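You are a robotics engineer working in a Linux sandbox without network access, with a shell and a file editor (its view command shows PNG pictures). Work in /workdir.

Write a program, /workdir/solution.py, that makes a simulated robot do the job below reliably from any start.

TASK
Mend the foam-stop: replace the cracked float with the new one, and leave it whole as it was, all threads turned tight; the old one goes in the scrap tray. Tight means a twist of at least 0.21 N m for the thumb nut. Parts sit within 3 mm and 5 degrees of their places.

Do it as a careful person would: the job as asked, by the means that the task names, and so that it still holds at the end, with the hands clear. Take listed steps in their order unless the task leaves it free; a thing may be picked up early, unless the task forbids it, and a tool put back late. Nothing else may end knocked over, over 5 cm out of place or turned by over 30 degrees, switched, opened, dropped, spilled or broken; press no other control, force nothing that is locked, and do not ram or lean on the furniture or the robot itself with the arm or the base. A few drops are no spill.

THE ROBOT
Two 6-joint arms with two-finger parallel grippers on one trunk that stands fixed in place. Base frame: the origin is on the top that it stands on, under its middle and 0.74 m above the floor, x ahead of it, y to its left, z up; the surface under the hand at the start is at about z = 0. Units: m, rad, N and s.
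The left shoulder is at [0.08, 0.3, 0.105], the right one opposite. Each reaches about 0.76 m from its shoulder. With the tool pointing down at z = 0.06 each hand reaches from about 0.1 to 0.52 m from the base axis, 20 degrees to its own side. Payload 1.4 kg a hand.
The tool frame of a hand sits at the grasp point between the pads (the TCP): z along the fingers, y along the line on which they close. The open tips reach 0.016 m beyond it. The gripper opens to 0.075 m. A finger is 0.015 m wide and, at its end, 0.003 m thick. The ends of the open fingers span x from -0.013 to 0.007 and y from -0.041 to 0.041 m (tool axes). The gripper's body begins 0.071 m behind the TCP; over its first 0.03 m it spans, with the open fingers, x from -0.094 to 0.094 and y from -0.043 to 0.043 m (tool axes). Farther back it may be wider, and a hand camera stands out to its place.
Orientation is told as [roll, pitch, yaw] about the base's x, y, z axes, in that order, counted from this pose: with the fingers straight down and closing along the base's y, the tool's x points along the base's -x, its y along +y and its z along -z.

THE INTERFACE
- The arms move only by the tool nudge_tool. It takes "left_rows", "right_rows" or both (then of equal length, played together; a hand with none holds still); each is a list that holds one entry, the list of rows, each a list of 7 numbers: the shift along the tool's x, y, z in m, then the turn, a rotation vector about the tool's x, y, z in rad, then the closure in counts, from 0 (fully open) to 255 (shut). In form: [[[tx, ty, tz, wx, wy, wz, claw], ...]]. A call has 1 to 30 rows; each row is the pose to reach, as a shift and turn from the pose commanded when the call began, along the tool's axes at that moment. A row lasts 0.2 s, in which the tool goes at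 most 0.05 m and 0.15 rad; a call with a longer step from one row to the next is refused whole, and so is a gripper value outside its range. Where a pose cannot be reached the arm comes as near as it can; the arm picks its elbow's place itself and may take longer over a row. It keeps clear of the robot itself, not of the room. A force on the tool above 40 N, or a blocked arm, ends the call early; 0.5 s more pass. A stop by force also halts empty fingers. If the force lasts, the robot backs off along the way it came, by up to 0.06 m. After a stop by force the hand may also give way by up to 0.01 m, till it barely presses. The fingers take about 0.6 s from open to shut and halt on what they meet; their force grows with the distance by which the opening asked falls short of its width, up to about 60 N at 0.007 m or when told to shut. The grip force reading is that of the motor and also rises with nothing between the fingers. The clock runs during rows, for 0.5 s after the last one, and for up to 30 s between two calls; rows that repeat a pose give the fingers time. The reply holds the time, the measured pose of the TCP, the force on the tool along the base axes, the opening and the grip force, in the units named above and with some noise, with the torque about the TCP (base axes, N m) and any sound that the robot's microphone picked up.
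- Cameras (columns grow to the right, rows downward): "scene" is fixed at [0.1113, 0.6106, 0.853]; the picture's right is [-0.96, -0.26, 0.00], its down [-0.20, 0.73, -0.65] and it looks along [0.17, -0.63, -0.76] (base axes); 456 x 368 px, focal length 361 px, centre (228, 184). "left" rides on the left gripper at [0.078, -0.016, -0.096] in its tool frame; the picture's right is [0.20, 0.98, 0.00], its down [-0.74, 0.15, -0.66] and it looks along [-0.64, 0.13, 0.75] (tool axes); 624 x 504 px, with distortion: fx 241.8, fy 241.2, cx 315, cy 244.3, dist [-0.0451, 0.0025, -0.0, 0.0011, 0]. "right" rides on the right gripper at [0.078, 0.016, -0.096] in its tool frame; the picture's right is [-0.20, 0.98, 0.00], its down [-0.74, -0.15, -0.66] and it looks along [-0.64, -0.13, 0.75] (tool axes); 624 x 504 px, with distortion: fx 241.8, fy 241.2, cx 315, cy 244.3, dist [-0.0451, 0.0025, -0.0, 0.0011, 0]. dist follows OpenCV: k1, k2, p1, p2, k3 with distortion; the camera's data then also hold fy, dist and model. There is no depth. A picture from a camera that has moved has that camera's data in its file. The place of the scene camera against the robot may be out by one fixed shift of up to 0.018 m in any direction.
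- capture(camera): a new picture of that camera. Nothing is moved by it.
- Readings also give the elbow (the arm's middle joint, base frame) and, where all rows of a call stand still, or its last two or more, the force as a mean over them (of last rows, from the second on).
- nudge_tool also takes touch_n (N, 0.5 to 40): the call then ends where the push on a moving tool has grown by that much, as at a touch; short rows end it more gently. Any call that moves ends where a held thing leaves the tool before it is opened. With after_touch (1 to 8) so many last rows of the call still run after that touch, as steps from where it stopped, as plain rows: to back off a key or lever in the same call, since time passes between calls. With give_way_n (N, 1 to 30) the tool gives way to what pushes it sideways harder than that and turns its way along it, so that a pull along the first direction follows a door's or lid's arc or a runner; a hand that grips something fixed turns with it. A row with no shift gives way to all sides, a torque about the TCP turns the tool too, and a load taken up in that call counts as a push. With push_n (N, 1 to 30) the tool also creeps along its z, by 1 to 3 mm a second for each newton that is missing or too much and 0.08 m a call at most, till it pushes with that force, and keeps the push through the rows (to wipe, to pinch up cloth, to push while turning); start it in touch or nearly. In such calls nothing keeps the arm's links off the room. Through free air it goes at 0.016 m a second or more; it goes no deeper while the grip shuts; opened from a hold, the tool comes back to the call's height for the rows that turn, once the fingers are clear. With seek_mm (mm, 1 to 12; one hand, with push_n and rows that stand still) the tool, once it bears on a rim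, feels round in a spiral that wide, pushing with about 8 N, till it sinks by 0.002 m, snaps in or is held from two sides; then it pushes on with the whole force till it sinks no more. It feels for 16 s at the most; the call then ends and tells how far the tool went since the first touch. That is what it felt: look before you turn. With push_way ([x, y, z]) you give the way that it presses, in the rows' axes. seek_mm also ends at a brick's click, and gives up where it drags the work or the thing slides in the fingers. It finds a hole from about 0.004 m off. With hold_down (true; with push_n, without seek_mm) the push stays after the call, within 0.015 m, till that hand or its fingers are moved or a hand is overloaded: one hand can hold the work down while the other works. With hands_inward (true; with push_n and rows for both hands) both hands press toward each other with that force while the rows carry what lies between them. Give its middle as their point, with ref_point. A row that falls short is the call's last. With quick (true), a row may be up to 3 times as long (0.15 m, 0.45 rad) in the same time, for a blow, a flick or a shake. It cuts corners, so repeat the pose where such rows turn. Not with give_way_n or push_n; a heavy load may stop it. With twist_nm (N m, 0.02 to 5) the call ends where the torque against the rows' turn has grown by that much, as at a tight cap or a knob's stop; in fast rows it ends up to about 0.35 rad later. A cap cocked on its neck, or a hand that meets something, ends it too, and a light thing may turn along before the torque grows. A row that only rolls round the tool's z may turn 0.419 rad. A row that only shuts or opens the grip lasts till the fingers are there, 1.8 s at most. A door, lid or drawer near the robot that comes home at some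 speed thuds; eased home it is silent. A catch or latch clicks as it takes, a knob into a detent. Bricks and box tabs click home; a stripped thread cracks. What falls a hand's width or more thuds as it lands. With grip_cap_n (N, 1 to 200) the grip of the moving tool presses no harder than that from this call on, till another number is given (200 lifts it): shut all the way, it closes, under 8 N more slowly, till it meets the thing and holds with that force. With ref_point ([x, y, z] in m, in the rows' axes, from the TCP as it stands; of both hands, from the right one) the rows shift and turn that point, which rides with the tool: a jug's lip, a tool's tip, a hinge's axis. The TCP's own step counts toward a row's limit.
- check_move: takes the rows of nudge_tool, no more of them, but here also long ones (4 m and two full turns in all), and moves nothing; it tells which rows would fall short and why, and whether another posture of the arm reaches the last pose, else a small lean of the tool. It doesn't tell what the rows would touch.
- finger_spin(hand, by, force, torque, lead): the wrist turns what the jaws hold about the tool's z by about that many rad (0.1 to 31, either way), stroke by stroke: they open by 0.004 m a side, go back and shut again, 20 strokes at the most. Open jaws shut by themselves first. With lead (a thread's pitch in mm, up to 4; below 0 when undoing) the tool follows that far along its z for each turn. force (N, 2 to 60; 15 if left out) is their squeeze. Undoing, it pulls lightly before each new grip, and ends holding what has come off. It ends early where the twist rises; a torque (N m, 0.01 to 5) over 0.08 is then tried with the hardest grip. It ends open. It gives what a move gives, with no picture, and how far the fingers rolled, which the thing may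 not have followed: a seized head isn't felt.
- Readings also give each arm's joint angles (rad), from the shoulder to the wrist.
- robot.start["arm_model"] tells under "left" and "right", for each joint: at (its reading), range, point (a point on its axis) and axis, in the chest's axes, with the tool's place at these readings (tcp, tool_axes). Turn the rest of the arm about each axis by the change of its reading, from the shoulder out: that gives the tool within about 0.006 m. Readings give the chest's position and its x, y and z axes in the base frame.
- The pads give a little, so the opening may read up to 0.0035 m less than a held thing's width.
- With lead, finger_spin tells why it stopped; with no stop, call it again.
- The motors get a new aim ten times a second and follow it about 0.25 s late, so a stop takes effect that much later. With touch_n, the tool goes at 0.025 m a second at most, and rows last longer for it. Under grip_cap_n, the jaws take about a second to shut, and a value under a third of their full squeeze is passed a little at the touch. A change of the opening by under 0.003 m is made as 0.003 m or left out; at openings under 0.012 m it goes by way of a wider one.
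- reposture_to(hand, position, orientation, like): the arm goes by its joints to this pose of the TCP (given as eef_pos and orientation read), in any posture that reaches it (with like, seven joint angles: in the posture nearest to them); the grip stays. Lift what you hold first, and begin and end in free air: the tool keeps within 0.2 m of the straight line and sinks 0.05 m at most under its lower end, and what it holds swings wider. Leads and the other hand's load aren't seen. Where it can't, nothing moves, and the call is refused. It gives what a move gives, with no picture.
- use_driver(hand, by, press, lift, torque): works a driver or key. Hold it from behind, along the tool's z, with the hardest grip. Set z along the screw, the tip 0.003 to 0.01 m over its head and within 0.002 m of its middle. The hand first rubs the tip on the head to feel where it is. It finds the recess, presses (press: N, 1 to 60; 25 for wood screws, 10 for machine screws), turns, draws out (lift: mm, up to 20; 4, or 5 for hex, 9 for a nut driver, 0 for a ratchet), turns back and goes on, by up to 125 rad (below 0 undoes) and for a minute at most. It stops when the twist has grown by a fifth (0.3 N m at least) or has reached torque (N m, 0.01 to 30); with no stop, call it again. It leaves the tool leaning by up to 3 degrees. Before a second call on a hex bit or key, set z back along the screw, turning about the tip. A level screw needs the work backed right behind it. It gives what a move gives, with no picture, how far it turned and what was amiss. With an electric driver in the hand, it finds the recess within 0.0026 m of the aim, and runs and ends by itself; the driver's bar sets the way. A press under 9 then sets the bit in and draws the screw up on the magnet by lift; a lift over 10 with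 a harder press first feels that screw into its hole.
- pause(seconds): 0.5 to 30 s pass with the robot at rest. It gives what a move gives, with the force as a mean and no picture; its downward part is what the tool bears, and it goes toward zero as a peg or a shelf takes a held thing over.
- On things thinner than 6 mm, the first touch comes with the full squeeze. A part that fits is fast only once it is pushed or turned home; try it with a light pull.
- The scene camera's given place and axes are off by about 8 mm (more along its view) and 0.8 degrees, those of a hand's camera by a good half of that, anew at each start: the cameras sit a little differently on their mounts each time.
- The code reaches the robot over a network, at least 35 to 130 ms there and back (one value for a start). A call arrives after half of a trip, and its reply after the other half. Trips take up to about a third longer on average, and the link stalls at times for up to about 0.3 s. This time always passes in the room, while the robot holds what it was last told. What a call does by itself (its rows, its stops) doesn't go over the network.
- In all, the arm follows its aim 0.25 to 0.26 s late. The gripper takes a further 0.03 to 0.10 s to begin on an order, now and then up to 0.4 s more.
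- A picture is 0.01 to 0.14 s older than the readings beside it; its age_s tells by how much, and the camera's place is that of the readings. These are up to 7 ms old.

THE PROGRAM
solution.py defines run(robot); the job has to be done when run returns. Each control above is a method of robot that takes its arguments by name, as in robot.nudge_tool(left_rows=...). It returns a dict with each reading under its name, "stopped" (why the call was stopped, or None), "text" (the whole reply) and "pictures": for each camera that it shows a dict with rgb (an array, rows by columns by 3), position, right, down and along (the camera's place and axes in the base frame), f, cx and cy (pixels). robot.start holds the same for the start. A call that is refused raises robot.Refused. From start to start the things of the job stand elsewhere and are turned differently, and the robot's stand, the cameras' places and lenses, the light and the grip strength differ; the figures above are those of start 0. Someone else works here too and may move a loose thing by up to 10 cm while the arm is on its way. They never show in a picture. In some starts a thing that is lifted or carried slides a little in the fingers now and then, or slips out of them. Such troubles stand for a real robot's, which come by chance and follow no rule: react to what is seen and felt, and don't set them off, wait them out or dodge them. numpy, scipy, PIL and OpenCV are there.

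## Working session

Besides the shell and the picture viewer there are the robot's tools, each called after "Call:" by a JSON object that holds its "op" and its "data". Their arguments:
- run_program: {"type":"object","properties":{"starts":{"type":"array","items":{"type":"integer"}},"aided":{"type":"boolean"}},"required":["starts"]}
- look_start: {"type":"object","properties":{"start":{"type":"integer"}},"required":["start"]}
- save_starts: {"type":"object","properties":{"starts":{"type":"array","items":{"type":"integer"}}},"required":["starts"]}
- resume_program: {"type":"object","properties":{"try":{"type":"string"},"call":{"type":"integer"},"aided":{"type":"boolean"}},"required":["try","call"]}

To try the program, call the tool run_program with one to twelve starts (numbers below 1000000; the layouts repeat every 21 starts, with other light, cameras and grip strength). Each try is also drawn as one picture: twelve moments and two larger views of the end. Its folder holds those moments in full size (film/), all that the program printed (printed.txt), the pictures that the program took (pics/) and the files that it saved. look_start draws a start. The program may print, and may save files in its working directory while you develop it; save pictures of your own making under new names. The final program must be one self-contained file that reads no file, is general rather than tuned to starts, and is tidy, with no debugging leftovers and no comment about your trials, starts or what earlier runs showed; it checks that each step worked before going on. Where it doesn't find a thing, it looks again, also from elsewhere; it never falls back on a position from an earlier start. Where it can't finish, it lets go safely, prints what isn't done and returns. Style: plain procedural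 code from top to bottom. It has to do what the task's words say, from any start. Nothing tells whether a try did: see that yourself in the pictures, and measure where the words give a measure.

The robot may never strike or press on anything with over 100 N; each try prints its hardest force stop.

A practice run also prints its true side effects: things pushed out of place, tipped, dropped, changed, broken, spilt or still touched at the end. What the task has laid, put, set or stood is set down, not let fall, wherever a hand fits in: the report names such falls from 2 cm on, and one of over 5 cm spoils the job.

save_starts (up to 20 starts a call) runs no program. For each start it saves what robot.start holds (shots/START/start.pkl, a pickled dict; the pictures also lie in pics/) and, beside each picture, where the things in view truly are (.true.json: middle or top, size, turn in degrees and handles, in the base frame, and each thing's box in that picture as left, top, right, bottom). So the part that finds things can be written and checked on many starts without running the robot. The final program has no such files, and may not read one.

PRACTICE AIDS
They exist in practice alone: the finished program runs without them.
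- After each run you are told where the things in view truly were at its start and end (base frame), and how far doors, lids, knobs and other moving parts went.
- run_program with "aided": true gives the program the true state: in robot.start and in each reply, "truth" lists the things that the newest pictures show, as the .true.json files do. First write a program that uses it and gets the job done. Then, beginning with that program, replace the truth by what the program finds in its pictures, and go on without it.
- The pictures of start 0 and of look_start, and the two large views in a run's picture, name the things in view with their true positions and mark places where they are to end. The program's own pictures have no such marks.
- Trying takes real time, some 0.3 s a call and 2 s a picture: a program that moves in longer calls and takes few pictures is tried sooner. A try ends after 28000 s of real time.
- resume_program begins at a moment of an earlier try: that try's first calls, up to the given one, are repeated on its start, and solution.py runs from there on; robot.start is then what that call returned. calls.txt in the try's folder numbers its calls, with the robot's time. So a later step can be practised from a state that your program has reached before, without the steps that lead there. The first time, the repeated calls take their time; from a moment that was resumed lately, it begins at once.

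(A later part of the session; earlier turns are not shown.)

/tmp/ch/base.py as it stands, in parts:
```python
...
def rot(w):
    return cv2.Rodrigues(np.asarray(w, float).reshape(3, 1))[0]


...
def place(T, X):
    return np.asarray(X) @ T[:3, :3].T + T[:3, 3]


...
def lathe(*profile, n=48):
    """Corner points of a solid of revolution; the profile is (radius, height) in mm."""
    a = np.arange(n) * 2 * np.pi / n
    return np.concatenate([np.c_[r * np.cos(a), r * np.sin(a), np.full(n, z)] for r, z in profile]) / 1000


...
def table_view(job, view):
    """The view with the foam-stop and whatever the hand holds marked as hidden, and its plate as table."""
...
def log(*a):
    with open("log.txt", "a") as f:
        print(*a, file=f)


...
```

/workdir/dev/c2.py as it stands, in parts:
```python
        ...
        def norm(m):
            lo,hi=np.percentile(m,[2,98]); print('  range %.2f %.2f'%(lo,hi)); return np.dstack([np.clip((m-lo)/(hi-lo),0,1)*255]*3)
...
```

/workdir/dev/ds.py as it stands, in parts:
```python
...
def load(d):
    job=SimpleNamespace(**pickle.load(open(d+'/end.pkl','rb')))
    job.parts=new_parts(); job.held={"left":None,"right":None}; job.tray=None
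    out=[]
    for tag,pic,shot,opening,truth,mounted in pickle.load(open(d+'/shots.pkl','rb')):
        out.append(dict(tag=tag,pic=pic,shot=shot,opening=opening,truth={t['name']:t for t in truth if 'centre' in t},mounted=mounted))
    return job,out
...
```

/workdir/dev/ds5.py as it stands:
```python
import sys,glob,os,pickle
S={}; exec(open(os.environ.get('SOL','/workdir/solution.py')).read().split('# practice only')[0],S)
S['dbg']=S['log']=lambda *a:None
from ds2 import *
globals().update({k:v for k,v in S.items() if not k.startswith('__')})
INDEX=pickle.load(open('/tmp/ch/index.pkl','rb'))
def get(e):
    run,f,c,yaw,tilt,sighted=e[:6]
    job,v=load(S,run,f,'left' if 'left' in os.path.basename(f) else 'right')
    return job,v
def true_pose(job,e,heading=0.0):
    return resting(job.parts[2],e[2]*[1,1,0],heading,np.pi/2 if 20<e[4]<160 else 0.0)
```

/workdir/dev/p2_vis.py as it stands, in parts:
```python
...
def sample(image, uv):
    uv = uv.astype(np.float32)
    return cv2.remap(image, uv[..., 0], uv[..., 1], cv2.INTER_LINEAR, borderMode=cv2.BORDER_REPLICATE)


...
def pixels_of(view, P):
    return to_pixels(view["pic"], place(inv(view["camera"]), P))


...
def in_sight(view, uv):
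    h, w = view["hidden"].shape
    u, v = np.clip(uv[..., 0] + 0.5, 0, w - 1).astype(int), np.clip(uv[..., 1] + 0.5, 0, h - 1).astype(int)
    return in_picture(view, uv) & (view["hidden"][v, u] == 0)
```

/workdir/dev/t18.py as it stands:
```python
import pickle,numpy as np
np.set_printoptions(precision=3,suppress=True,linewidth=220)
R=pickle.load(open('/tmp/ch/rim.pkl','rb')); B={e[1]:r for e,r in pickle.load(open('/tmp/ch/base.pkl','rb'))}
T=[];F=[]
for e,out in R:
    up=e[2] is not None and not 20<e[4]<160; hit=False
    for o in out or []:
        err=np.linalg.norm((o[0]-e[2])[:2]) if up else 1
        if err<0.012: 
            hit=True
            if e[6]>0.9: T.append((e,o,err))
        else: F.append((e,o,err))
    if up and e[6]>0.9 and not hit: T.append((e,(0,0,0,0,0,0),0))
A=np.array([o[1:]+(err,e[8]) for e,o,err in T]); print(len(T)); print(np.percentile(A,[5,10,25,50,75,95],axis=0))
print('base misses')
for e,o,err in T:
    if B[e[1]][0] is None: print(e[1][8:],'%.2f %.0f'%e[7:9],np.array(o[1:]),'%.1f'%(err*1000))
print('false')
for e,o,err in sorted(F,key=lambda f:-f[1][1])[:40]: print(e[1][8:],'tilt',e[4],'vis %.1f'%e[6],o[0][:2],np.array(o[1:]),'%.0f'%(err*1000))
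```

```bash
cd /workdir/dev; cat p5_job.py | sed -n 461,900p
```

```text
    log("MAKE ROOM", other.name)
    fetch(job, "right", other, False)
    put_down(job, "right", 0.0, polar(job, "right", -1.5 if spot_of(part)[1] > -0.42 else 0.0, 0.25))


def fetch(job, hand, part, may_clear=True):
    """Gets a part from the table into this hand. One that has fallen over is stood up first, and one that this
    hand can't take is brought over by the other."""
    for _ in range(12):
        for taker in (hand, OTHER[hand]):
            choice = choose_grip(job, taker, part, taker == hand)
            if choice:
                break
        if not choice and not may_clear:
            break
        if not choice:
            make_room(job, part)
            find_part(job, part, spot_of(part))
            continue
        _, P, T, after = choice
        log("t=%.0f" % job.reply["t"], "GRIP", taker, part.name, "cost %.1f" % choice[0], "z", T[:3, 2], "at", T[:3, 3] * 1000, "after", after)
        job.failed.append(T)
        if take_from_table(job, taker, part, P, T):
            job.failed.pop()
            if after is None:
                return
            put_down(job, taker, after, polar(job, hand, part.aside, 0.25) if taker == hand else BETWEEN_HANDS)
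    raise GiveUp("the %s couldn't be picked up" % part.name)


def free_places(job, hand, tip, near):
    """Poses in which the held part can be put down with this tip and taken again, the nearest to a place first."""
    part, things = job.held[hand][0], posts(job)
    X, taken = hand_points(part.width + ROOM), [spot_of(o) for o in job.parts if o.pose is not None]
    taken += [p + 0.1 * unit(foot_of(job, "right") - p) for p in taken if part.height > 0.05]
    taken += [unit_pose(job)[:3, 3]]
    spots = [polar(job, "right", h * DEG, r) for h in range(-96, 70, 3) for r in np.arange(0.235, 0.45, 0.02)]
    for p in sorted(spots, key=lambda p: np.linalg.norm(p - near)):
        crowded = np.linalg.norm(p - taken, axis=1).min() < 0.1
        if crowded or off_plate(job, p) < 0.06 or clearance(p[None], job.walls) < 0.05:
            continue
        for turn in (0, 45, -45, 90, -90) if is_level(tip) else (90, -90, 60, -60, 0):
            P = resting(part, p, heading_to(job, hand, p) + turn * DEG, tip)
            T = holding(job, hand, P)
            if clearance(place(T, X), np.r_[things, walls_near(job, p)]) > 0.012 and can_visit(job, hand, T):
                yield P
                break


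def set_down(job, hand, P):
    """Lowers the held part to pose P, till the surface takes it, and lets go."""
    part = job.held[hand][0]
    go(job, hand, frame(0.03 * UP) @ holding(job, hand, P), pace=0.015)
    if feel(job, hand, frame(-0.004 * UP) @ holding(job, hand, P), 0.0055) > SLIDE + 0.006:
        return
    part.pose = resting(part, *lie_of(part, held_pose(job, hand)))
    release(job, hand)
    go(job, hand, frame(0.04 * UP) @ tool(job, hand), pace=0.015)


def put_down(job, hand, tip, near):
    """Sets the held part on a bare place of the table and sees where it stays."""
    part, blocked = job.held[hand][0], []
    for P in free_places(job, hand, tip, near):
        p = lie_of(part, P)[0]
        if any(np.linalg.norm(p - other) < 0.05 for other in blocked):
            continue
        log("t=%.0f" % job.reply["t"], "PUT", part.name, p * 1000, "z", holding(job, hand, P)[:3, 2])
        with suppress(Blocked):
            travel(job, hand, frame(0.04 * UP) @ holding(job, hand, P))
            if bareness(job, survey(job, hand), p, 0.045) > 0.95 - 0.03 * len(blocked):
                set_down(job, hand, P)
        if not job.held[hand]:
            return find_part(job, part, p, [survey(job, hand)])
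        blocked.append(p)
    raise GiveUp("there is no free place for the %s" % part.name)


# The steps of the job

def over_unit(job, hand, part):
    """Brings the open hand to the foam-stop; returns that one's pose as the hand's camera shows it from there."""
    z, back = (0.195, 0.0) if hand == "right" else (0.13, 0.06)
    above = facing(job, hand, unit_pose(job)[:3, 3] + z * UP, part.tilt, back)
    travel(job, hand, above, claw=claw_for(part.width + ROOM))
    return see_unit(job, look(job, hand))


def lift_off(job, hand, G):
    """Lifts the part that the hand holds at pose G clear of the rod; tells whether it came off."""
    part = job.held[hand][0]
    if feel(job, hand, leaned(job, hand, frame((ROD_TOP + 0.012 - part.seat) * UP) @ G), 0.005) < 0.009:
        tr(job, part)
        return True
    feel(job, hand, G)
    release(job, hand)
    part.mounted = True
    return False


def take_off(job, hand, part):
    """Takes a loose part off the foam-stop."""
    for _ in range(3):
        P = upright(job, hand, place(over_unit(job, hand, part), part.seat * UP))
        G = grip_pose(P, part.grips[0], heading_to(job, hand, P[:3, 3]), part.tilt)
        move(job, hand, G, pace=0.012)
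        settle(job, hand, G, tolerance=0.001, tries=3)
        if grasp(job, hand, part, P) and lift_off(job, hand, G):
            return
    raise GiveUp("the %s doesn't come off" % part.name)


def is_seated(job, part, z):
    """Whether a picture shows the part on the foam-stop with its underside at height z."""
    for tilt, back in ((20, 0.03), (30, 0.07)):
        travel(job, job.busy, facing(job, job.busy, unit_pose(job)[:3, 3] + 0.195 * UP, tilt * DEG, back))
        view = look(job, job.busy)
        P = inv(view["camera"]) @ see_unit(job, view) @ frame(z * UP)
        fit = fit_pose(view, part.shapes, P, [7e-4, 7e-4, 0.005, 0.015, 0.015, 1e-4], 8)
        dbg(view, fit, "seated " + part.name)
        log("     seated", part.name, gap(P, fit["T"])[:3] * 1000)
        tr(job, part)
        clear = fit["share"] > (0.27 if part.colour else 0.5) and fit["count"] >= 18
        if clear and np.linalg.norm(gap(P, fit["T"])[:3]) < 0.003:
            log("     uneven", part.name == "cover" and unevenness(view, fit["T"], part))
            return part.name != "cover" or unevenness(view, fit["T"], part) < 0.4
    return False


def thread_on(job, part):
    """Lowers the part in the right hand over the rod onto its seat and lets go; tells whether it went on."""
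    hand = "right"
    mouth = 0.05 if part.name == "chamber" else ROD_TOP
    travel(job, hand, carrying(job, hand, place(unit_pose(job), (ROD_TOP + SLIDE + 0.01) * UP)))
    for miss in [(0, 0), (0, 0), (2, 0), (-2, 0), (0, 2), (0, -2)]:
        go(job, hand, carrying(job, hand, place(unit_pose(job), max(mouth + SLIDE + 0.006, 0.1) * UP)), pace=0.012)
        view = look(job, hand)
        U = see_unit(job, view)
        see_held(job, hand, view)
        tr(job, part)
        U = frame(upright(job, hand, U[:3, 3])[:3, :3] @ [*miss, 0] / 1000) @ U
        for z in (0.01, 0.005, 0.002, -0.002):
            move(job, hand, carrying(job, hand, place(U, (mouth + z) * UP)), pace=0.005, touch_n=6)
            check_held(job, hand)
            log("     off", (held_pose(job, hand)[:3, 3] - place(U, (mouth + z) * UP)) * 1000, job.reply["stopped"])
        slack = 0.012 if part.name == "new float" else 0.0062
        if feel(job, hand, carrying(job, hand, place(U, (part.seat - 0.002) * UP)), 0.0035) < slack:
            release(job, hand)
            part.mounted = True
            return True
    return False


def put_on(job, part):
    """Gets a part onto the foam-stop; one that doesn't go on is put down and taken anew."""
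    for _ in range(3):
        if part.pose is not None:
            fetch(job, "right", part)
        if part.mounted or thread_on(job, part):
            return
        log("NOT ON")
        put_down(job, "right", 0.0, polar(job, "right", part.aside, 0.235))
    raise GiveUp("the %s doesn't go onto the foam-stop" % part.name)


def nut_pose(job, up=0.0):
    """Tool pose round the nut's head, as upright as the arm allows."""
    p = unit_pose(job)[:3, 3] + (0.162 + up) * UP
    for tilt in np.arange(0, 10, 0.5) * DEG:
        G = facing(job, "right", p, tilt) @ frame(-PAD * UP)
        if reachable(job, "right", frame(0.001 * UP) @ G):
            return G
    raise GiveUp("the hand can't stand upright over the thumb nut")


def rolled(job, G):
    return gap(G, tool(job, "right"))[5]


def roll_to(job, G, roll, sink=0.0, **options):
    """Rolls the right hand to this angle from pose G; returns the turns made."""
    before = rolled(job, G)
    n = max(1, int(np.ceil(abs(roll - before) / 0.41)))
    rows = [[0, 0, sink * k / n, 0, 0, (roll - before) * k / n, job.claw["right"]] for k in range(1, n + 1)]
    send(job, "right", rows, **options)
    state(job, "right", "roll %.2f..%.2f" % (before, rolled(job, G)))
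    return abs(rolled(job, G) - before) / (2 * np.pi)


def regrip(job, G, roll, force):
    """Opens round the nut, rolls the wrist to this angle and grips again."""
    open_to(job, "right", 0.044)
    roll_to(job, G, roll)
    if np.linalg.norm(gap(G, tool(job, "right"))[:3]) > 0.0015:
        settle(job, "right", G @ frame(R=rot(rolled(job, G) * UP)), tolerance=0.0012, tries=2)
    if abs(set_claw(job, "right", 255, grip_cap_n=force) - job.parts[0].width) > 0.004:
        log("LOST at regrip")
        lose(job, "right", job.parts[0], G[:3, 3])


def undo_nut(job, nut):
    """Undoes the thumb nut till it lifts off. Near the thread's end each stroke begins a little the other way,
    so that a nut which sits askew on the first thread drops into it."""
    over_unit(job, "right", nut)
    settle(job, "right", nut_pose(job), pace=0.012, claw=claw_for(0.044))
    for _ in range(26):
        G = nut_pose(job, 0.0005 * min(job.undone, THREAD_TURNS))
        if job.undone < THREAD_TURNS - 0.9:
            regrip(job, G, STROKE, 25 if job.undone else 60)
            job.undone += max(0.1, roll_to(job, G, -STROKE, -0.0006))
            continue
        regrip(job, G, 1.0, 25)
        roll_to(job, G, STROKE)
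        roll_to(job, G, -STROKE, -0.0006)
        x, y = tool(job, "right")[:2, 1]
        take_hold(job, "right", nut, frame(place(unit_pose(job), nut.seat * UP), rot(np.arctan2(-x, y) * UP)))
        if lift_off(job, "right", G @ frame(R=rot(rolled(job, G) * UP))):
            return
    raise GiveUp("the thumb nut doesn't come off")


def twist(job):
    return -np.dot(job.reply["right_moment"], tool(job, "right")[:3, 2])


def tighten_nut(job):
    """Runs the thumb nut down and tightens it; returns the turns made and the twist that was felt."""
    G, turns, idle, most = nut_pose(job), 0.0, [0.04], 0.0
    settle(job, "right", G, pace=0.012)
    while turns < 2 * THREAD_TURNS:
        regrip(job, G, -STROKE, 20)
        turns += max(0.1, roll_to(job, G, STROKE, 0.0006, twist_nm=0.12))
        if not job.reply["stopped"] and (len(idle) < 4 or twist(job) < np.median(idle) + 0.12):
            idle.append(twist(job))
            continue
        regrip(job, G, -0.8, 200)
        for _ in range(16):
            send(job, "right", [[0, 0, 0, 0, 0, 0.08, 255]] * 3)
            felt = twist(job) - max(0.0, np.median(idle))
            log("     twist %.2f at %.2f" % (felt, rolled(job, G)))
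            most = max(most, felt)
            if felt > WANTED_TWIST or felt < most - 0.15:
                break
        if most > LEAST_TWIST + 0.07:
            break
    open_to(job, "right", 0.05)
    move(job, "right", G)
    return turns, most


def remove(job, part):
    """Takes a part off the foam-stop and puts it aside."""
    if part.mounted and part.name == "thumb nut":
        undo_nut(job, part)
    elif part.mounted:
        take_off(job, "right", part)
    if job.held["right"]:
        put_down(job, "right", 0.0, polar(job, "right", part.aside, 0.235))


def in_tray(job, part):
    """Whether the left hand's camera sees the part in the tray."""
    p = job.tray[:3, 3]
    view = lookout(job, "left", heading_to(job, "left", p) / DEG, min(0.36, reach_of(job, "left", p) - 0.01))
    job.tray = spot_tray(job, view)
    if job.tray is None:
        view = find_tray(job)
    return lies_in_tray(job, view, part)


def over_tray(job, tip):
    """Brings the part in the left hand over the tray; returns the pose in which it is to rest there."""
    part = job.held["left"][0]
    for _ in range(5):
        p = job.tray[:3, 3] * [1, 1, 0]
        P = resting(part, p + 0.004 * UP, heading_to(job, "left", p), tip)
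        travel(job, "left", drawn_in(job, "left", frame(0.08 * UP) @ holding(job, "left", P), 0.03))
        job.tray = spot_tray(job, look(job, "left"))
        if job.tray is None:
            find_tray(job)
        elif np.linalg.norm(job.tray[:2, 3] - p[:2]) < 0.02:
            return frame(job.tray[:3, 3] * [1, 1, 0] - p) @ P
    raise GiveUp("the scrap tray doesn't stay in sight")


def scrap(job, part):
    """Sets the old float into the scrap tray with the left hand."""
    for _ in range(5):
        if part.mounted:
            take_off(job, "left", part)
        elif not job.held["left"]:
            if in_tray(job, part):
                part.pose = None
                return
            find_part(job, part, job.tray[:3, 3] if part.pose is None else spot_of(part))
            fetch(job, "left", part)
        P = over_tray(job, held_tip(job, "left"))
        truth(job, "scrap tray")
        go(job, "left", frame(0.055 * UP) @ holding(job, "left", P))
        set_down(job, "left", P)
    raise GiveUp("the old float doesn't stay in the scrap tray")


def refit(job, part):
    """Puts a part onto the foam-stop; one that doesn't sit right is put aside, taken anew and put on again."""
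    put_on(job, part)
    for _ in range(2):
        if is_seated(job, part, part.seat):
            return
        log("NOT SEATED")
        remove(job, part)
        put_on(job, part)


def fasten(job, nut):
    """Puts the thumb nut on and turns it tight; one that doesn't run down is taken off and started again."""
    for _ in range(3):
        if nut.mounted:
            over_unit(job, "right", nut)
        put_on(job, nut)
        turns, felt = tighten_nut(job)
        log("TWIST", felt, "turns", turns)
        print("The thumb nut took %.1f turns and a twist of %.2f N m." % (turns, felt))
        if felt > LEAST_TWIST + 0.07 and (is_seated(job, nut, COVER_TOP) or turns > THREAD_TURNS - 1):
            return
        job.undone = max(0.0, THREAD_TURNS - turns) if felt > LEAST_TWIST else THREAD_TURNS
        undo_nut(job, nut)
    raise GiveUp("the thumb nut doesn't get tight")


def clear_cover(job, nut):
    """Takes the thumb nut off the cover where it has fallen beside the rod; tells whether it lay there."""
    rod = over_unit(job, "right", nut)[:3, 3]
    p = spot_on_cover(job, job.views[-1], nut)
    tr(job, nut)
    if p is None:
        return False
    radial = heading_to(job, "right", p)
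    heading = radial + wrap(np.arctan2(p[1] - rod[1], p[0] - rod[0]) - radial, np.pi)
    P = frame(p, rot(heading * UP))
    G = leaned(job, "right", grip_pose(P, 0.016, heading, 0.0))
    go(job, "right", frame(0.025 * UP) @ G, pace=0.015)
    feel(job, "right", G)
    if set_claw(job, "right", 255, grip_cap_n=25) < 0.012:
        lose(job, "right", nut, p)
    state(job, "right", "GRIP on cover")
    take_hold(job, "right", nut, P)
    put_down(job, "right", 0.0, polar(job, "right", nut.aside, 0.235))
    return True


def recover(job, part):
    """After a part has left the fingers: finds out whether it is on the foam-stop or where it has fallen.
    One that fell over the rod and is nowhere on the table is felt for on the foam-stop, once. An old float that
    fell into the tray is taken again, to be set down there."""
    near = np.linalg.norm(job.fell - unit_pose(job)[:3, 3]) < 0.11
    open_to(job, job.busy, 0.075)
    job.reply = job.robot.pause(seconds=2)
    if near and is_seated(job, part, part.seat):
        part.mounted, part.pose = True, None
    elif near and part.name == "thumb nut" and clear_cover(job, part):
        return
    elif part.name == "old float" and in_tray(job, part):
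        part.pose = spot_part(job, job.views[-1], part)
        if part.pose is not None:
            with suppress(GiveUp):
                fetch(job, "left", part, False)
    elif not search(job, part, job.fell):
        if not near or job.unseen is part:
            raise GiveUp("the %s fell and wasn't found" % part.name)
        part.mounted, part.pose, job.unseen = True, None, part


def get_ready(job):
    """Finds the foam-stop, the new float and the tray, and calibrates both arms."""
    for hand in OTHER:
        p = tool(job, hand)[:3, 3] * [1, 1, 0]
        go(job, hand, facing(job, hand, p + 0.2 * UP, 14 * DEG), pace=0.02)
    find_unit(job)
    learn_arm(job, "right")
    views = job.views[::-1]
    park(job, "right")
    learn_arm(job, "left")
    find_tray(job)
    find_part(job, job.parts[4], unit_pose(job)[:3, 3], views)


def withdraw(job):
    """Sets down whatever a hand still holds and takes the hands away."""
    hand = job.busy
    with suppress(GiveUp, Lost, job.robot.Refused):
        if job.held[hand]:
            put_down(job, hand, held_tip(job, hand), BETWEEN_HANDS if hand == "left" else polar(job, hand, -0.5, 0.25))
    with suppress(Lost, job.robot.Refused):
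        if job.held[hand]:
            feel(job, hand, raised(tool(job, hand), 0.01))
    job.held[hand] = None
    try:
        open_to(job, hand, 0.075)
        park(job, job.busy)
    except (GiveUp, job.robot.Refused):
        print("The %s hand couldn't be taken away." % job.busy)


def run(robot):
    job = new_job(robot)
    nut, cover, chamber, old, new = job.parts
    steps = [(remove, nut), (remove, cover), (remove, chamber), (scrap, old),
             (refit, new), (refit, chamber), (refit, cover), (fasten, nut)]
    try:
        get_ready(job)
        for _ in range(len(steps) + 20):
            do, part = steps[0]
            keep(job, "%s_%s" % (do.__name__, part.name.replace(" ", "_")))
            try:
                do(job, part)
                steps.pop(0)
            except Lost as lost:
                print("The %s has left the fingers." % lost.args[0].name)
                if do is not recover:
                    steps.insert(0, (recover, lost.args[0]))
            except Blocked as why:
                print("Trying again: %s." % why)
            if not steps:
                break
    except (GiveUp, robot.Refused) as why:
        print("Stopped: %s." % why)
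        failed(job)
    withdraw(job)
    if steps:
        print("Not done: %s." % ", ".join("%s the %s" % (do.__name__, part.name) for do, part in steps))
    else:
        print("The new float is in, the thumb nut is tight and the old float is in the scrap tray.")
```

```bash
cd /workdir/dev; python3 t18.py | sed -n 1,80p
```

```text
324
[[ 0.     0.     0.     0.     0.     0.    35.986]
 [ 0.     0.     0.     0.     0.     0.    38.274]
 [ 0.     0.     0.     0.     0.     0.    43.994]
 [ 0.062  0.065  0.897  0.937  0.204  0.002 45.794]
 [ 0.093  0.087  1.     0.982  0.214  0.005 47.794]
 [ 0.116  0.118  1.     1.     0.322  0.009 70.381]]
base misses
021_start4/pics/158_right.png 0.16 47 [0.056 0.062 0.923 0.928 0.206] 8.5
021_start4/pics/205_right.png 0.17 44 [0 0 0 0 0] 0.0
021_start4/pics/185_right.png 0.17 69 [0 0 0 0 0] 0.0
022_start1/pics/208_right.png 0.17 46 [0.047 0.072 0.879 0.97  0.212] 5.1
022_start2/pics/162_right.png 0.16 47 [0.091 0.082 1.    0.998 0.209] 2.3
022_start2/pics/208_right.png 0.17 44 [0.104 0.081 1.    0.994 0.217] 2.7
024_start10/pics/219_right.png 0.36 51 [0 0 0 0 0] 0.0
024_start10/pics/221_right.png 0.36 50 [0 0 0 0 0] 0.0
024_start14/pics/209_right.png 0.24 27 [0.124 0.112 1.    1.    0.299] 2.3
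024_start5/pics/161_right.png 0.16 46 [0.097 0.075 1.    0.937 0.202] 6.5
024_start8/pics/232_right.png 0.14 70 [0 0 0 0 0] 0.0
024_start9/pics/191_right.png 0.22 75 [0 0 0 0 0] 0.0
030_start18/pics/162_right.png 0.16 45 [0.101 0.098 1.    0.996 0.207] 1.8
030_start18/pics/282_right.png 0.17 44 [0.107 0.089 1.    0.994 0.213] 2.9
030_start18/pics/200_right.png 0.36 52 [0 0 0 0 0] 0.0
030_start18/pics/202_right.png 0.34 50 [0 0 0 0 0] 0.0
030_start18/pics/260_right.png 0.19 69 [0.075 0.095 0.826 0.978 0.216] 5.5
032_start19/pics/250_right.png 0.17 46 [0.047 0.093 1.    0.947 0.21 ] 4.0
032_start19/pics/195_right.png 0.25 44 [0 0 0 0 0] 0.0
032_start19/pics/199_right.png 0.28 37 [0.084 0.087 1.    1.    0.325] 8.5
032_start19/pics/220_right.png 0.18 41 [0.074 0.061 0.995 0.996 0.221] 10.0
032_start19/pics/225_right.png 0.17 43 [0.085 0.101 1.    0.984 0.223] 4.7
032_start25/pics/256_right.png 0.17 46 [0.096 0.056 1.    0.95  0.21 ] 3.0
032_start25/pics/187_right.png 0.18 70 [0 0 0 0 0] 0.0
034_start30/pics/255_right.png 0.14 71 [0 0 0 0 0] 0.0
034_start35/pics/163_right.png 0.15 44 [0.063 0.07  1.    0.981 0.2  ] 3.2
034_start36/pics/297_right.png 0.14 69 [0 0 0 0 0] 0.0
042_start1006/pics/202_right.png 0.18 45 [0 0 0 0 0] 0.0
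046_start37/pics/163_right.png 0.15 45 [0.097 0.053 1.    0.984 0.203] 3.4
046_start40/pics/163_right.png 0.16 46 [0 0 0 0 0] 0.0
046_start40/pics/207_right.png 0.16 44 [0 0 0 0 0] 0.0
046_start42/pics/186_right.png 0.17 69 [0.07  0.061 0.76  0.907 0.199] 7.9
046_start46/pics/160_right.png 0.16 48 [0.035 0.12  1.    0.937 0.203] 0.7
046_start46/pics/208_right.png 0.17 46 [0 0 0 0 0] 0.0
046_start46/pics/187_right.png 0.19 71 [0 0 0 0 0] 0.0
046_start46/pics/205_right.png 0.28 46 [0 0 0 0 0] 0.0
047_start50/pics/240_right.png 0.25 24 [0.15  0.081 1.    1.    0.304] 2.3
047_start50/pics/215_right.png 0.24 19 [0.144 0.076 1.    1.    0.294] 1.4
047_start50/pics/217_right.png 0.25 26 [0.15  0.082 1.    1.    0.308] 2.1
047_start51/pics/177_right.png 0.24 76 [0 0 0 0 0] 0.0
047_start60/pics/164_right.png 0.15 47 [0.109 0.061 1.    0.995 0.196] 4.4
047_start60/pics/210_right.png 0.16 45 [0.107 0.073 1.    0.989 0.206] 3.7
049_start61/pics/157_right.png 0.17 44 [0.067 0.114 1.    0.944 0.216] 4.2
049_start61/pics/201_right.png 0.17 46 [0 0 0 0 0] 0.0
049_start65/pics/156_right.png 0.15 48 [0.09  0.092 0.929 0.966 0.197] 5.3
049_start65/pics/203_right.png 0.16 45 [0.108 0.09  0.969 0.95  0.208] 4.7
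049_start67/pics/161_right.png 0.17 48 [0.046 0.066 1.    0.942 0.21 ] 2.5
049_start67/pics/209_right.png 0.17 46 [0.047 0.072 1.    0.982 0.218] 3.3
049_start67/pics/206_right.png 0.28 45 [0.088 0.066 1.    0.996 0.322] 11.8
049_start72/pics/205_right.png 0.17 45 [0.076 0.099 1.    0.985 0.211] 2.9
049_start72/pics/184_right.png 0.24 74 [0 0 0 0 0] 0.0
050_start73/pics/159_right.png 0.16 48 [0.095 0.08  1.    0.987 0.204] 2.9
050_start80/pics/200_right.png 0.28 44 [0 0 0 0 0] 0.0
050_start82/pics/205_right.png 0.17 46 [0.065 0.125 1.    0.976 0.21 ] 3.4
053_start87/pics/244_right.png 0.18 69 [0 0 0 0 0] 0.0
053_start88/pics/162_right.png 0.16 46 [0.056 0.075 0.899 0.951 0.205] 11.2
053_start88/pics/164_right.png 0.28 36 [0.077 0.11  1.    1.    0.324] 6.8
053_start88/pics/166_right.png 0.25 29 [0.088 0.052 1.    1.    0.305] 7.5
053_start88/pics/168_right.png 0.32 46 [0 0 0 0 0] 0.0
053_start88/pics/171_right.png 0.31 45 [0 0 0 0 0] 0.0
053_start88/pics/178_right.png 0.36 51 [0 0 0 0 0] 0.0
053_start88/pics/217_right.png 0.27 37 [0.078 0.116 1.    1.    0.32 ] 6.3
053_start93/pics/203_right.png 0.16 45 [0.094 0.075 1.    0.98  0.21 ] 1.0
053_start93/pics/182_right.png 0.23 74 [0 0 0 0 0] 0.0
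false
047_start54/pics/204_right.png tilt 0.0 vis 1.0 [ 0.287 -0.305] [0.12  0.103 1.    0.991 0.297] 12
053_start95/pics/212_right.png tilt 0.0 vis 1.0 [ 0.323 -0.334] [0.116 0.06  1.    0.992 0.327] 16
050_start74/pics/213_right.png tilt 0.0 vis 1.0 [ 0.323 -0.334] [0.115 0.072 1.    0.99  0.327] 15
024_start12/pics/198_right.png tilt 0.0 vis 0.9 [ 0.287 -0.316] [0.115 0.086 1.    0.991 0.301] 13
050_start73/pics/230_right.png tilt 0.0 vis 1.0 [ 0.398 -0.331] [0.114 0.084 1.    1.    0.391] 18
034_start31/pics/198_right.png tilt 0.0 vis 1.0 [ 0.375 -0.362] [0.11  0.043 1.    0.968 0.39 ] 19
024_start7/pics/263_right.png tilt 0.0 vis 0.9 [ 0.287 -0.305] [0.108 0.074 1.    0.988 0.296] 13
```

```bash
cd /workdir/dev; cat > t19.py <<'EOF'
from ds5 import *
want=['053_start88/pics/162_right','053_start88/pics/164_right','053_start88/pics/168_right','046_start40/pics/163_right','046_start46/pics/208_right','042_start1006/pics/202_right','021_start4/pics/205_right','049_start61/pics/201_right']
rows=[]
for w in want:
    e=[e for e in INDEX if w in e[1]][0]
    job,v=get(e); ch=job.parts[2]; P=true_pose(job,e)
    uv=pixels_of(v,place(P,ch.solid)); c=uv.mean(0); s=np.ptp(uv,axis=0).max()*0.75
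    M=np.array([[300/(2*s),0,150-c[0]*300/(2*s)],[0,300/(2*s),150-c[1]*300/(2*s)]])
    rgb=v['pic']['rgb'].astype(np.float32); soft=cv2.GaussianBlur(rgb,(0,0),0.8); r,g,b=soft[...,0],soft[...,1],soft[...,2]
    grey=2.5*cv2.GaussianBlur(np.log(b+8)-1.7*np.log(r+8),(0,0),0.7)
    tan=-2.5*np.log((r+8)/(b+8))
    def show(m,k=200):
        m=cv2.warpAffine(m,M,(300,300),flags=cv2.INTER_CUBIC); m=np.clip((m-np.median(m))*k+100,0,255).astype(np.uint8); return np.dstack([m]*3)
    a=cv2.warpAffine(v['pic']['rgb'],M,(300,300),flags=cv2.INTER_CUBIC)
    rows.append(np.vstack([a,show(grey),show(tan),show(v['maps']['white'])]))
cv2.imwrite('/tmp/ch/a.png',np.hstack(rows[:4])[...,::-1]); cv2.imwrite('/tmp/ch/b.png',np.hstack(rows[4:])[...,::-1])
EOF
OMP_NUM_THREADS=1 python3 t19.py
```

```text
(no output)
```

View /tmp/ch/a.png

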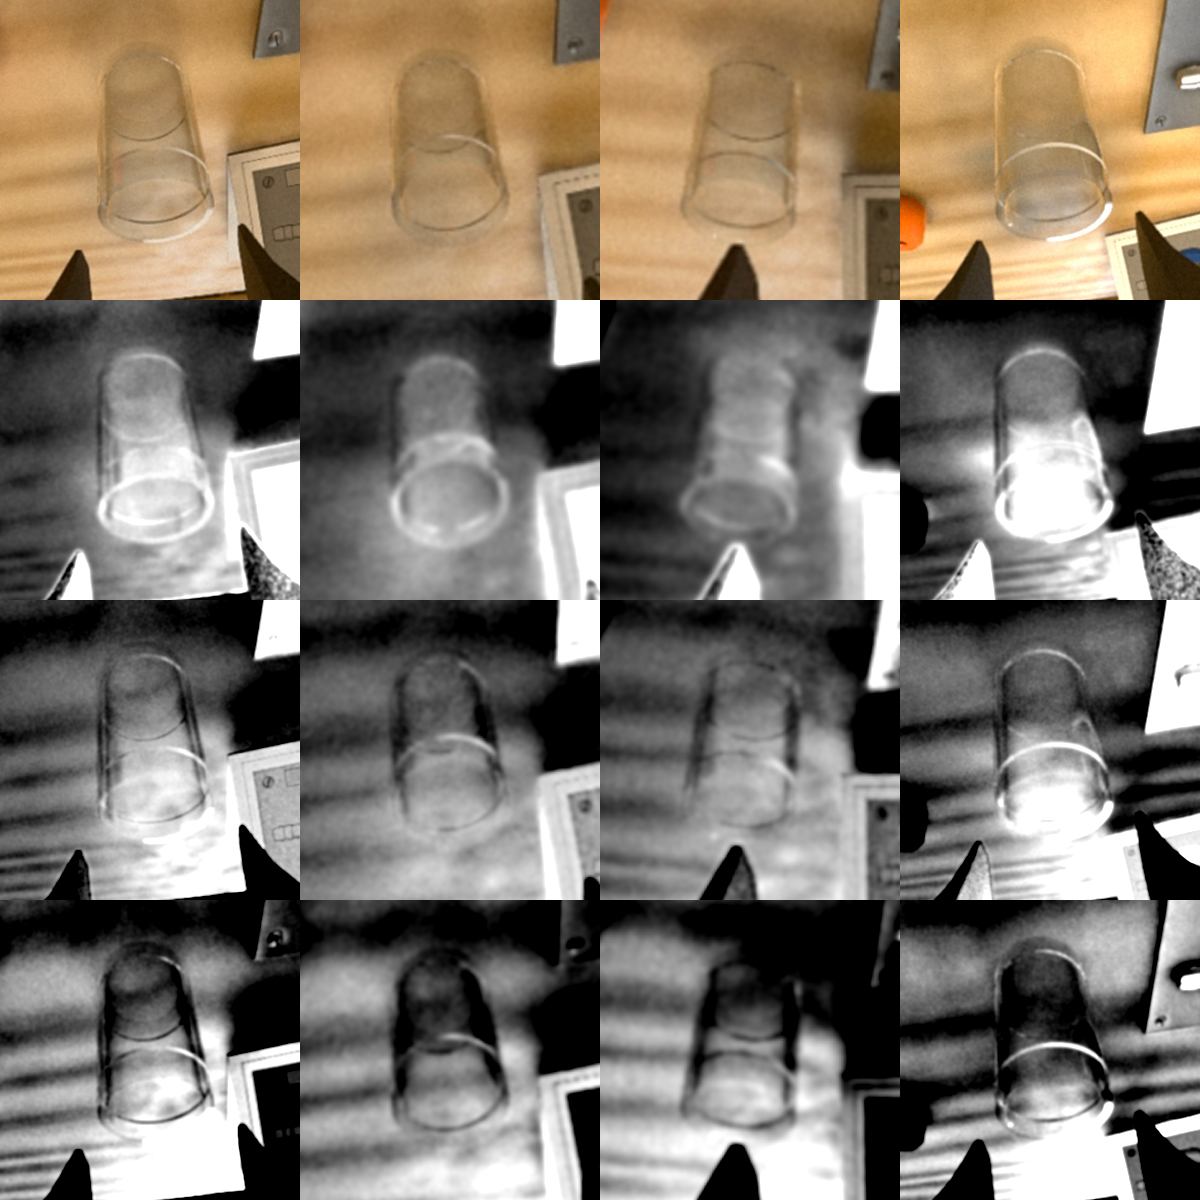

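View /tmp/ch/b.png

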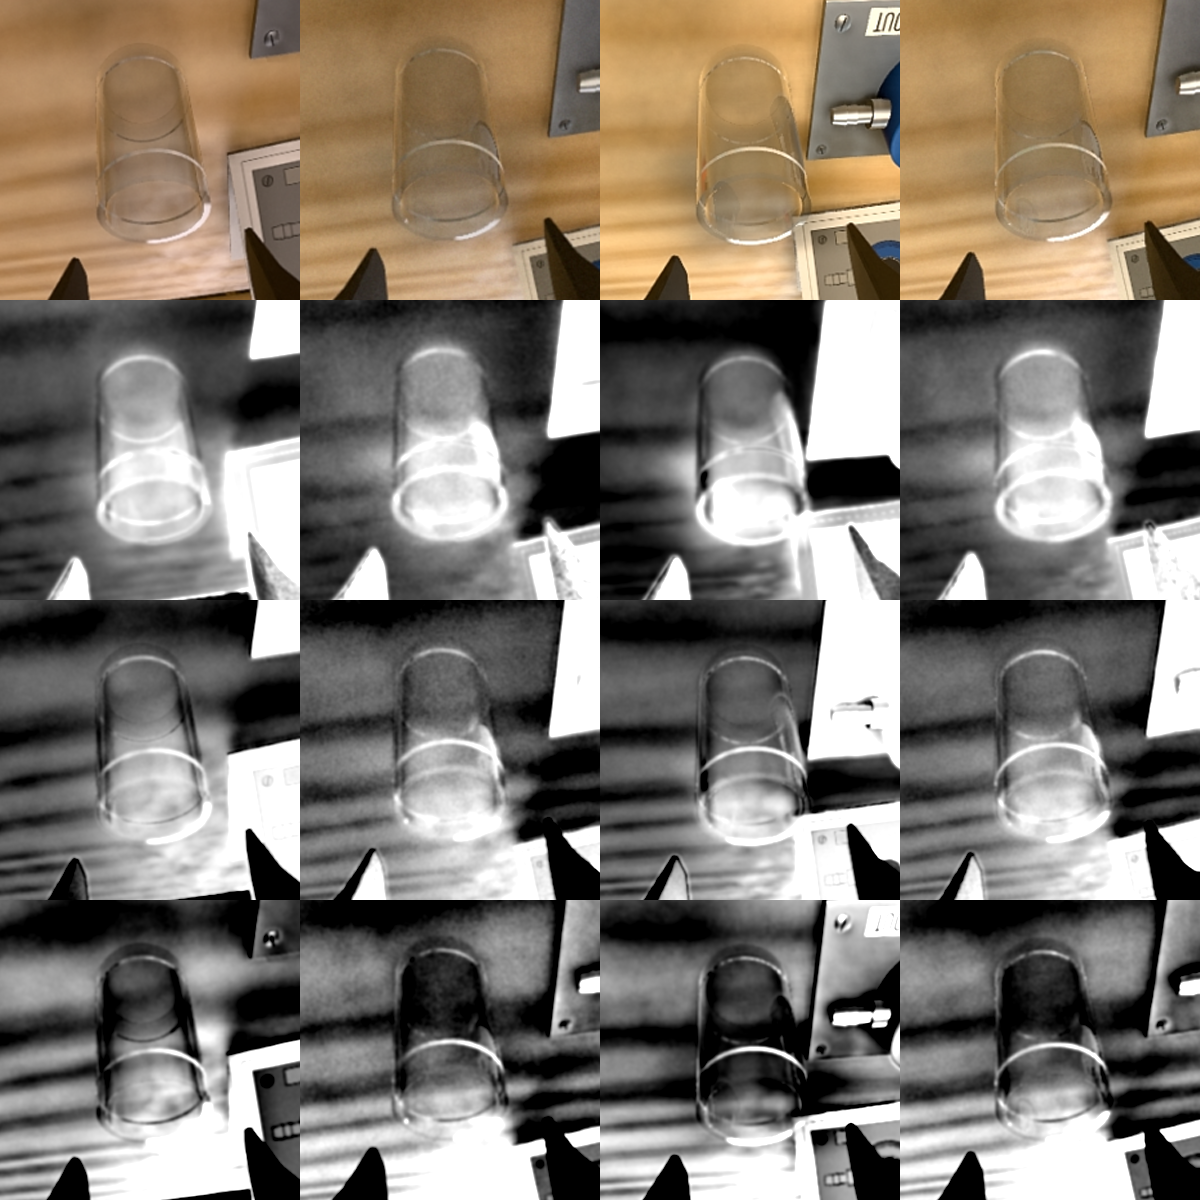

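```bash
cd /workdir/dev; cat > t20.py <<'EOF'
from ds5 import *
from multiprocessing import Pool
np.set_printoptions(precision=2,suppress=True,linewidth=220)
N=24
CIRC=[(26.7,12),(26.7,78),(24.5,90),(26.7,2),(26.7,22),(26.7,68),(26.7,84),(16,90),(33,90)]
def maps(v):
    rgb=v['pic']['rgb'].astype(np.float32); soft=cv2.GaussianBlur(rgb,(0,0),0.8); r,g,b=soft[...,0],soft[...,1],soft[...,2]
    grey=2.5*cv2.GaussianBlur(np.log(b+8)-1.7*np.log(r+8),(0,0),0.7)
    light=2.5*np.log(cv2.GaussianBlur(rgb.mean(2),(0,0),0.8)+10)
    k=lambda n:np.ones((n,n),np.uint8)
    return {'g7':cv2.morphologyEx(grey,cv2.MORPH_TOPHAT,k(7)),'g11':cv2.morphologyEx(grey,cv2.MORPH_TOPHAT,k(11)),
      'dog':grey-cv2.GaussianBlur(grey,(0,0),3),'bh':cv2.morphologyEx(light,cv2.MORPH_BLACKHAT,k(5)),'th':cv2.morphologyEx(light,cv2.MORPH_TOPHAT,k(5))}
def one(e):
    job,v=get(e); v=table_view(job,v); M=maps(v)
    g=np.arange(-0.024,0.0241,0.001); spots=e[2]*[1,1,0]+np.dstack(np.meshgrid(g,g,0.0)).reshape(-1,3)
    d=v['camera'][:2,3]-e[2][:2]; Rz=rot([0,0,np.arctan2(d[1],d[0])])
    X=lathe(*CIRC,n=N)@Rz.T
    uv=pixels_of(v,spots[:,None]+X); ok=in_sight(v,uv)
    near=np.cos(np.arange(N)*2*np.pi/N)>0.1
    out={}
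    for k,m in M.items():
        s=(np.clip(sample(m,uv),-0.12,0.12 if k=='dog' else 0.25)*ok).reshape(-1,len(CIRC),N)
        out[k]=np.stack([s[...,near].mean(2),s[...,~near].mean(2)],-1).astype(np.float32)
    return out,(spots-e[2]*[1,1,0])@Rz
if __name__=='__main__':
    E=[e for e in INDEX if e[2] is not None and not 20<e[4]<160 and e[6]>0.9]
    with Pool(2) as p: R=list(zip(E,p.map(one,E,8)))
    pickle.dump(R,open('/tmp/ch/t20.pkl','wb'))
EOF
time OMP_NUM_THREADS=1 python3 t20.py
cat > t21.py <<'EOF'
import pickle,numpy as np
np.set_printoptions(precision=3,suppress=True,linewidth=220)
R=pickle.load(open('/tmp/ch/t20.pkl','rb')); B={e[1]:r for e,r in pickle.load(open('/tmp/ch/base.pkl','rb'))}
def ev(name,f):
    A=[]
    for e,(o,d) in R:
        s=f(o); k=np.argmax(s); A.append((np.linalg.norm(d[k])*1000,d[k,0]*1000,s[k],e[7],e[8],B[e[1]][0] is None))
    A=np.array(A); c=(A[:,3]<0.2)&(A[:,4]<55); m=c&(A[:,5]>0); far=~c
    print('%-22s close err'%name,np.percentile(A[c,0],[50,90,100]).round(1),'bias %.1f'%np.median(A[c,1]),'score',np.percentile(A[c,2],[0,5,50]),'| hard',np.percentile(A[m,0],[50,90,100]).round(1),np.percentile(A[m,2],[0,50]),'| other >8: %d/%d'%((A[far,0]>8).sum(),far.sum()))
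for k in ('g7','g11','dog'):
    ev(k+' all',lambda o:o[k][:,:3].mean((1,2)))
    ev(k+' all-off',lambda o:o[k][:,:3].mean((1,2))-o[k][:,3:].mean((1,2)))
    ev(k+' rings',lambda o:o[k][:,:2].mean((1,2)))
    ev(k+' near rings+rim',lambda o:(o[k][:,:2,0].sum(1)+o[k][:,2].sum(1))/4)
    ev(k+' near rings+rim-off',lambda o:(o[k][:,:2,0].sum(1)+o[k][:,2].sum(1))/4-o[k][:,3:].mean((1,2)))
ev('th near+bh far',lambda o:(o['th'][:,:2,0].mean(1)+o['bh'][:,:2,1].mean(1))/2)
ev('th+bh',lambda o:(o['th'][:,:2].mean((1,2))+o['bh'][:,:2].mean((1,2))))
ev('th+bh+dog',lambda o:(o['th'][:,:2,0].mean(1)+o['bh'][:,:2,1].mean(1))/2+o['dog'][:,:3].mean((1,2)))
EOF
python3 t21.py
```

```text
g7 all                 close err [3.  5.1 7.3] bias 2.4 score [0.09  0.099 0.138] | hard [3.  4.9 6. ] [0.091 0.119] | other >8: 6/122
g7 all-off             close err [3.  5.4 7.3] bias 2.3 score [0.056 0.077 0.11 ] | hard [2.8 4.9 6. ] [0.073 0.095] | other >8: 4/122
g7 rings               close err [ 3.   5.4 16. ] bias 2.0 score [0.065 0.086 0.139] | hard [ 3.2  9.8 16. ] [0.065 0.107] | other >8: 3/122
g7 near rings+rim      close err [3.  5.1 7.1] bias 2.3 score [0.093 0.109 0.153] | hard [2.8 4.4 6. ] [0.093 0.13 ] | other >8: 9/122
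g7 near rings+rim-off  close err [3.  5.1 7.1] bias 2.4 score [0.06  0.086 0.125] | hard [2.8 4.9 5.1] [0.077 0.107] | other >8: 6/122
g11 all                close err [3.  5.1 7.1] bias 2.1 score [0.111 0.126 0.167] | hard [2.5 5.  6.1] [0.113 0.149] | other >8: 5/122
g11 all-off            close err [3.  5.4 7.3] bias 2.2 score [0.062 0.087 0.123] | hard [2.5 5.  6.1] [0.082 0.113] | other >8: 3/122
g11 rings              close err [ 3.   5.4 16. ] bias 1.9 score [0.087 0.115 0.162] | hard [ 3.2  6.2 16. ] [0.087 0.137] | other >8: 4/122
g11 near rings+rim     close err [3.  5.1 7.1] bias 2.5 score [0.119 0.138 0.182] | hard [2.8 4.9 6. ] [0.12  0.164] | other >8: 6/122
g11 near rings+rim-off close err [3.  5.1 7.1] bias 2.4 score [0.064 0.101 0.134] | hard [2.5 4.9 6.1] [0.09  0.126] | other >8: 5/122
dog all                close err [3.  5.4 7.1] bias 2.3 score [0.038 0.048 0.072] | hard [2.8 4.9 6.1] [0.045 0.061] | other >8: 12/122
dog all-off            close err [3.  5.1 7.3] bias 2.2 score [0.04  0.061 0.085] | hard [2.2 5.  6.1] [0.057 0.075] | other >8: 14/122
dog rings              close err [ 3.   6.1 16. ] bias 1.8 score [0.032 0.042 0.063] | hard [ 3.6 12.  16. ] [0.032 0.05 ] | other >8: 5/122
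dog near rings+rim     close err [3.  5.1 7.1] bias 2.3 score [0.051 0.06  0.085] | hard [2.5 4.9 5.1] [0.057 0.074] | other >8: 18/122
dog near rings+rim-off close err [3.  5.1 7.1] bias 2.2 score [0.057 0.072 0.098] | hard [2.2 4.9 5.1] [0.068 0.086] | other >8: 21/122
th near+bh far         close err [3.  5.1 7.1] bias 2.0 score [0.067 0.08  0.106] | hard [3.1 4.9 5.4] [0.073 0.106] | other >8: 3/122
th+bh                  close err [3.  5.1 7.1] bias 2.2 score [0.1   0.112 0.159] | hard [3.1 4.4 5.1] [0.107 0.133] | other >8: 5/122
th+bh+dog              close err [3.  5.1 7.1] bias 2.1 score [0.129 0.14  0.175] | hard [3.  4.9 5.4] [0.136 0.16 ] | other >8: 3/122
real	0m20.417s
user	0m33.979s
sys	0m5.428s
```

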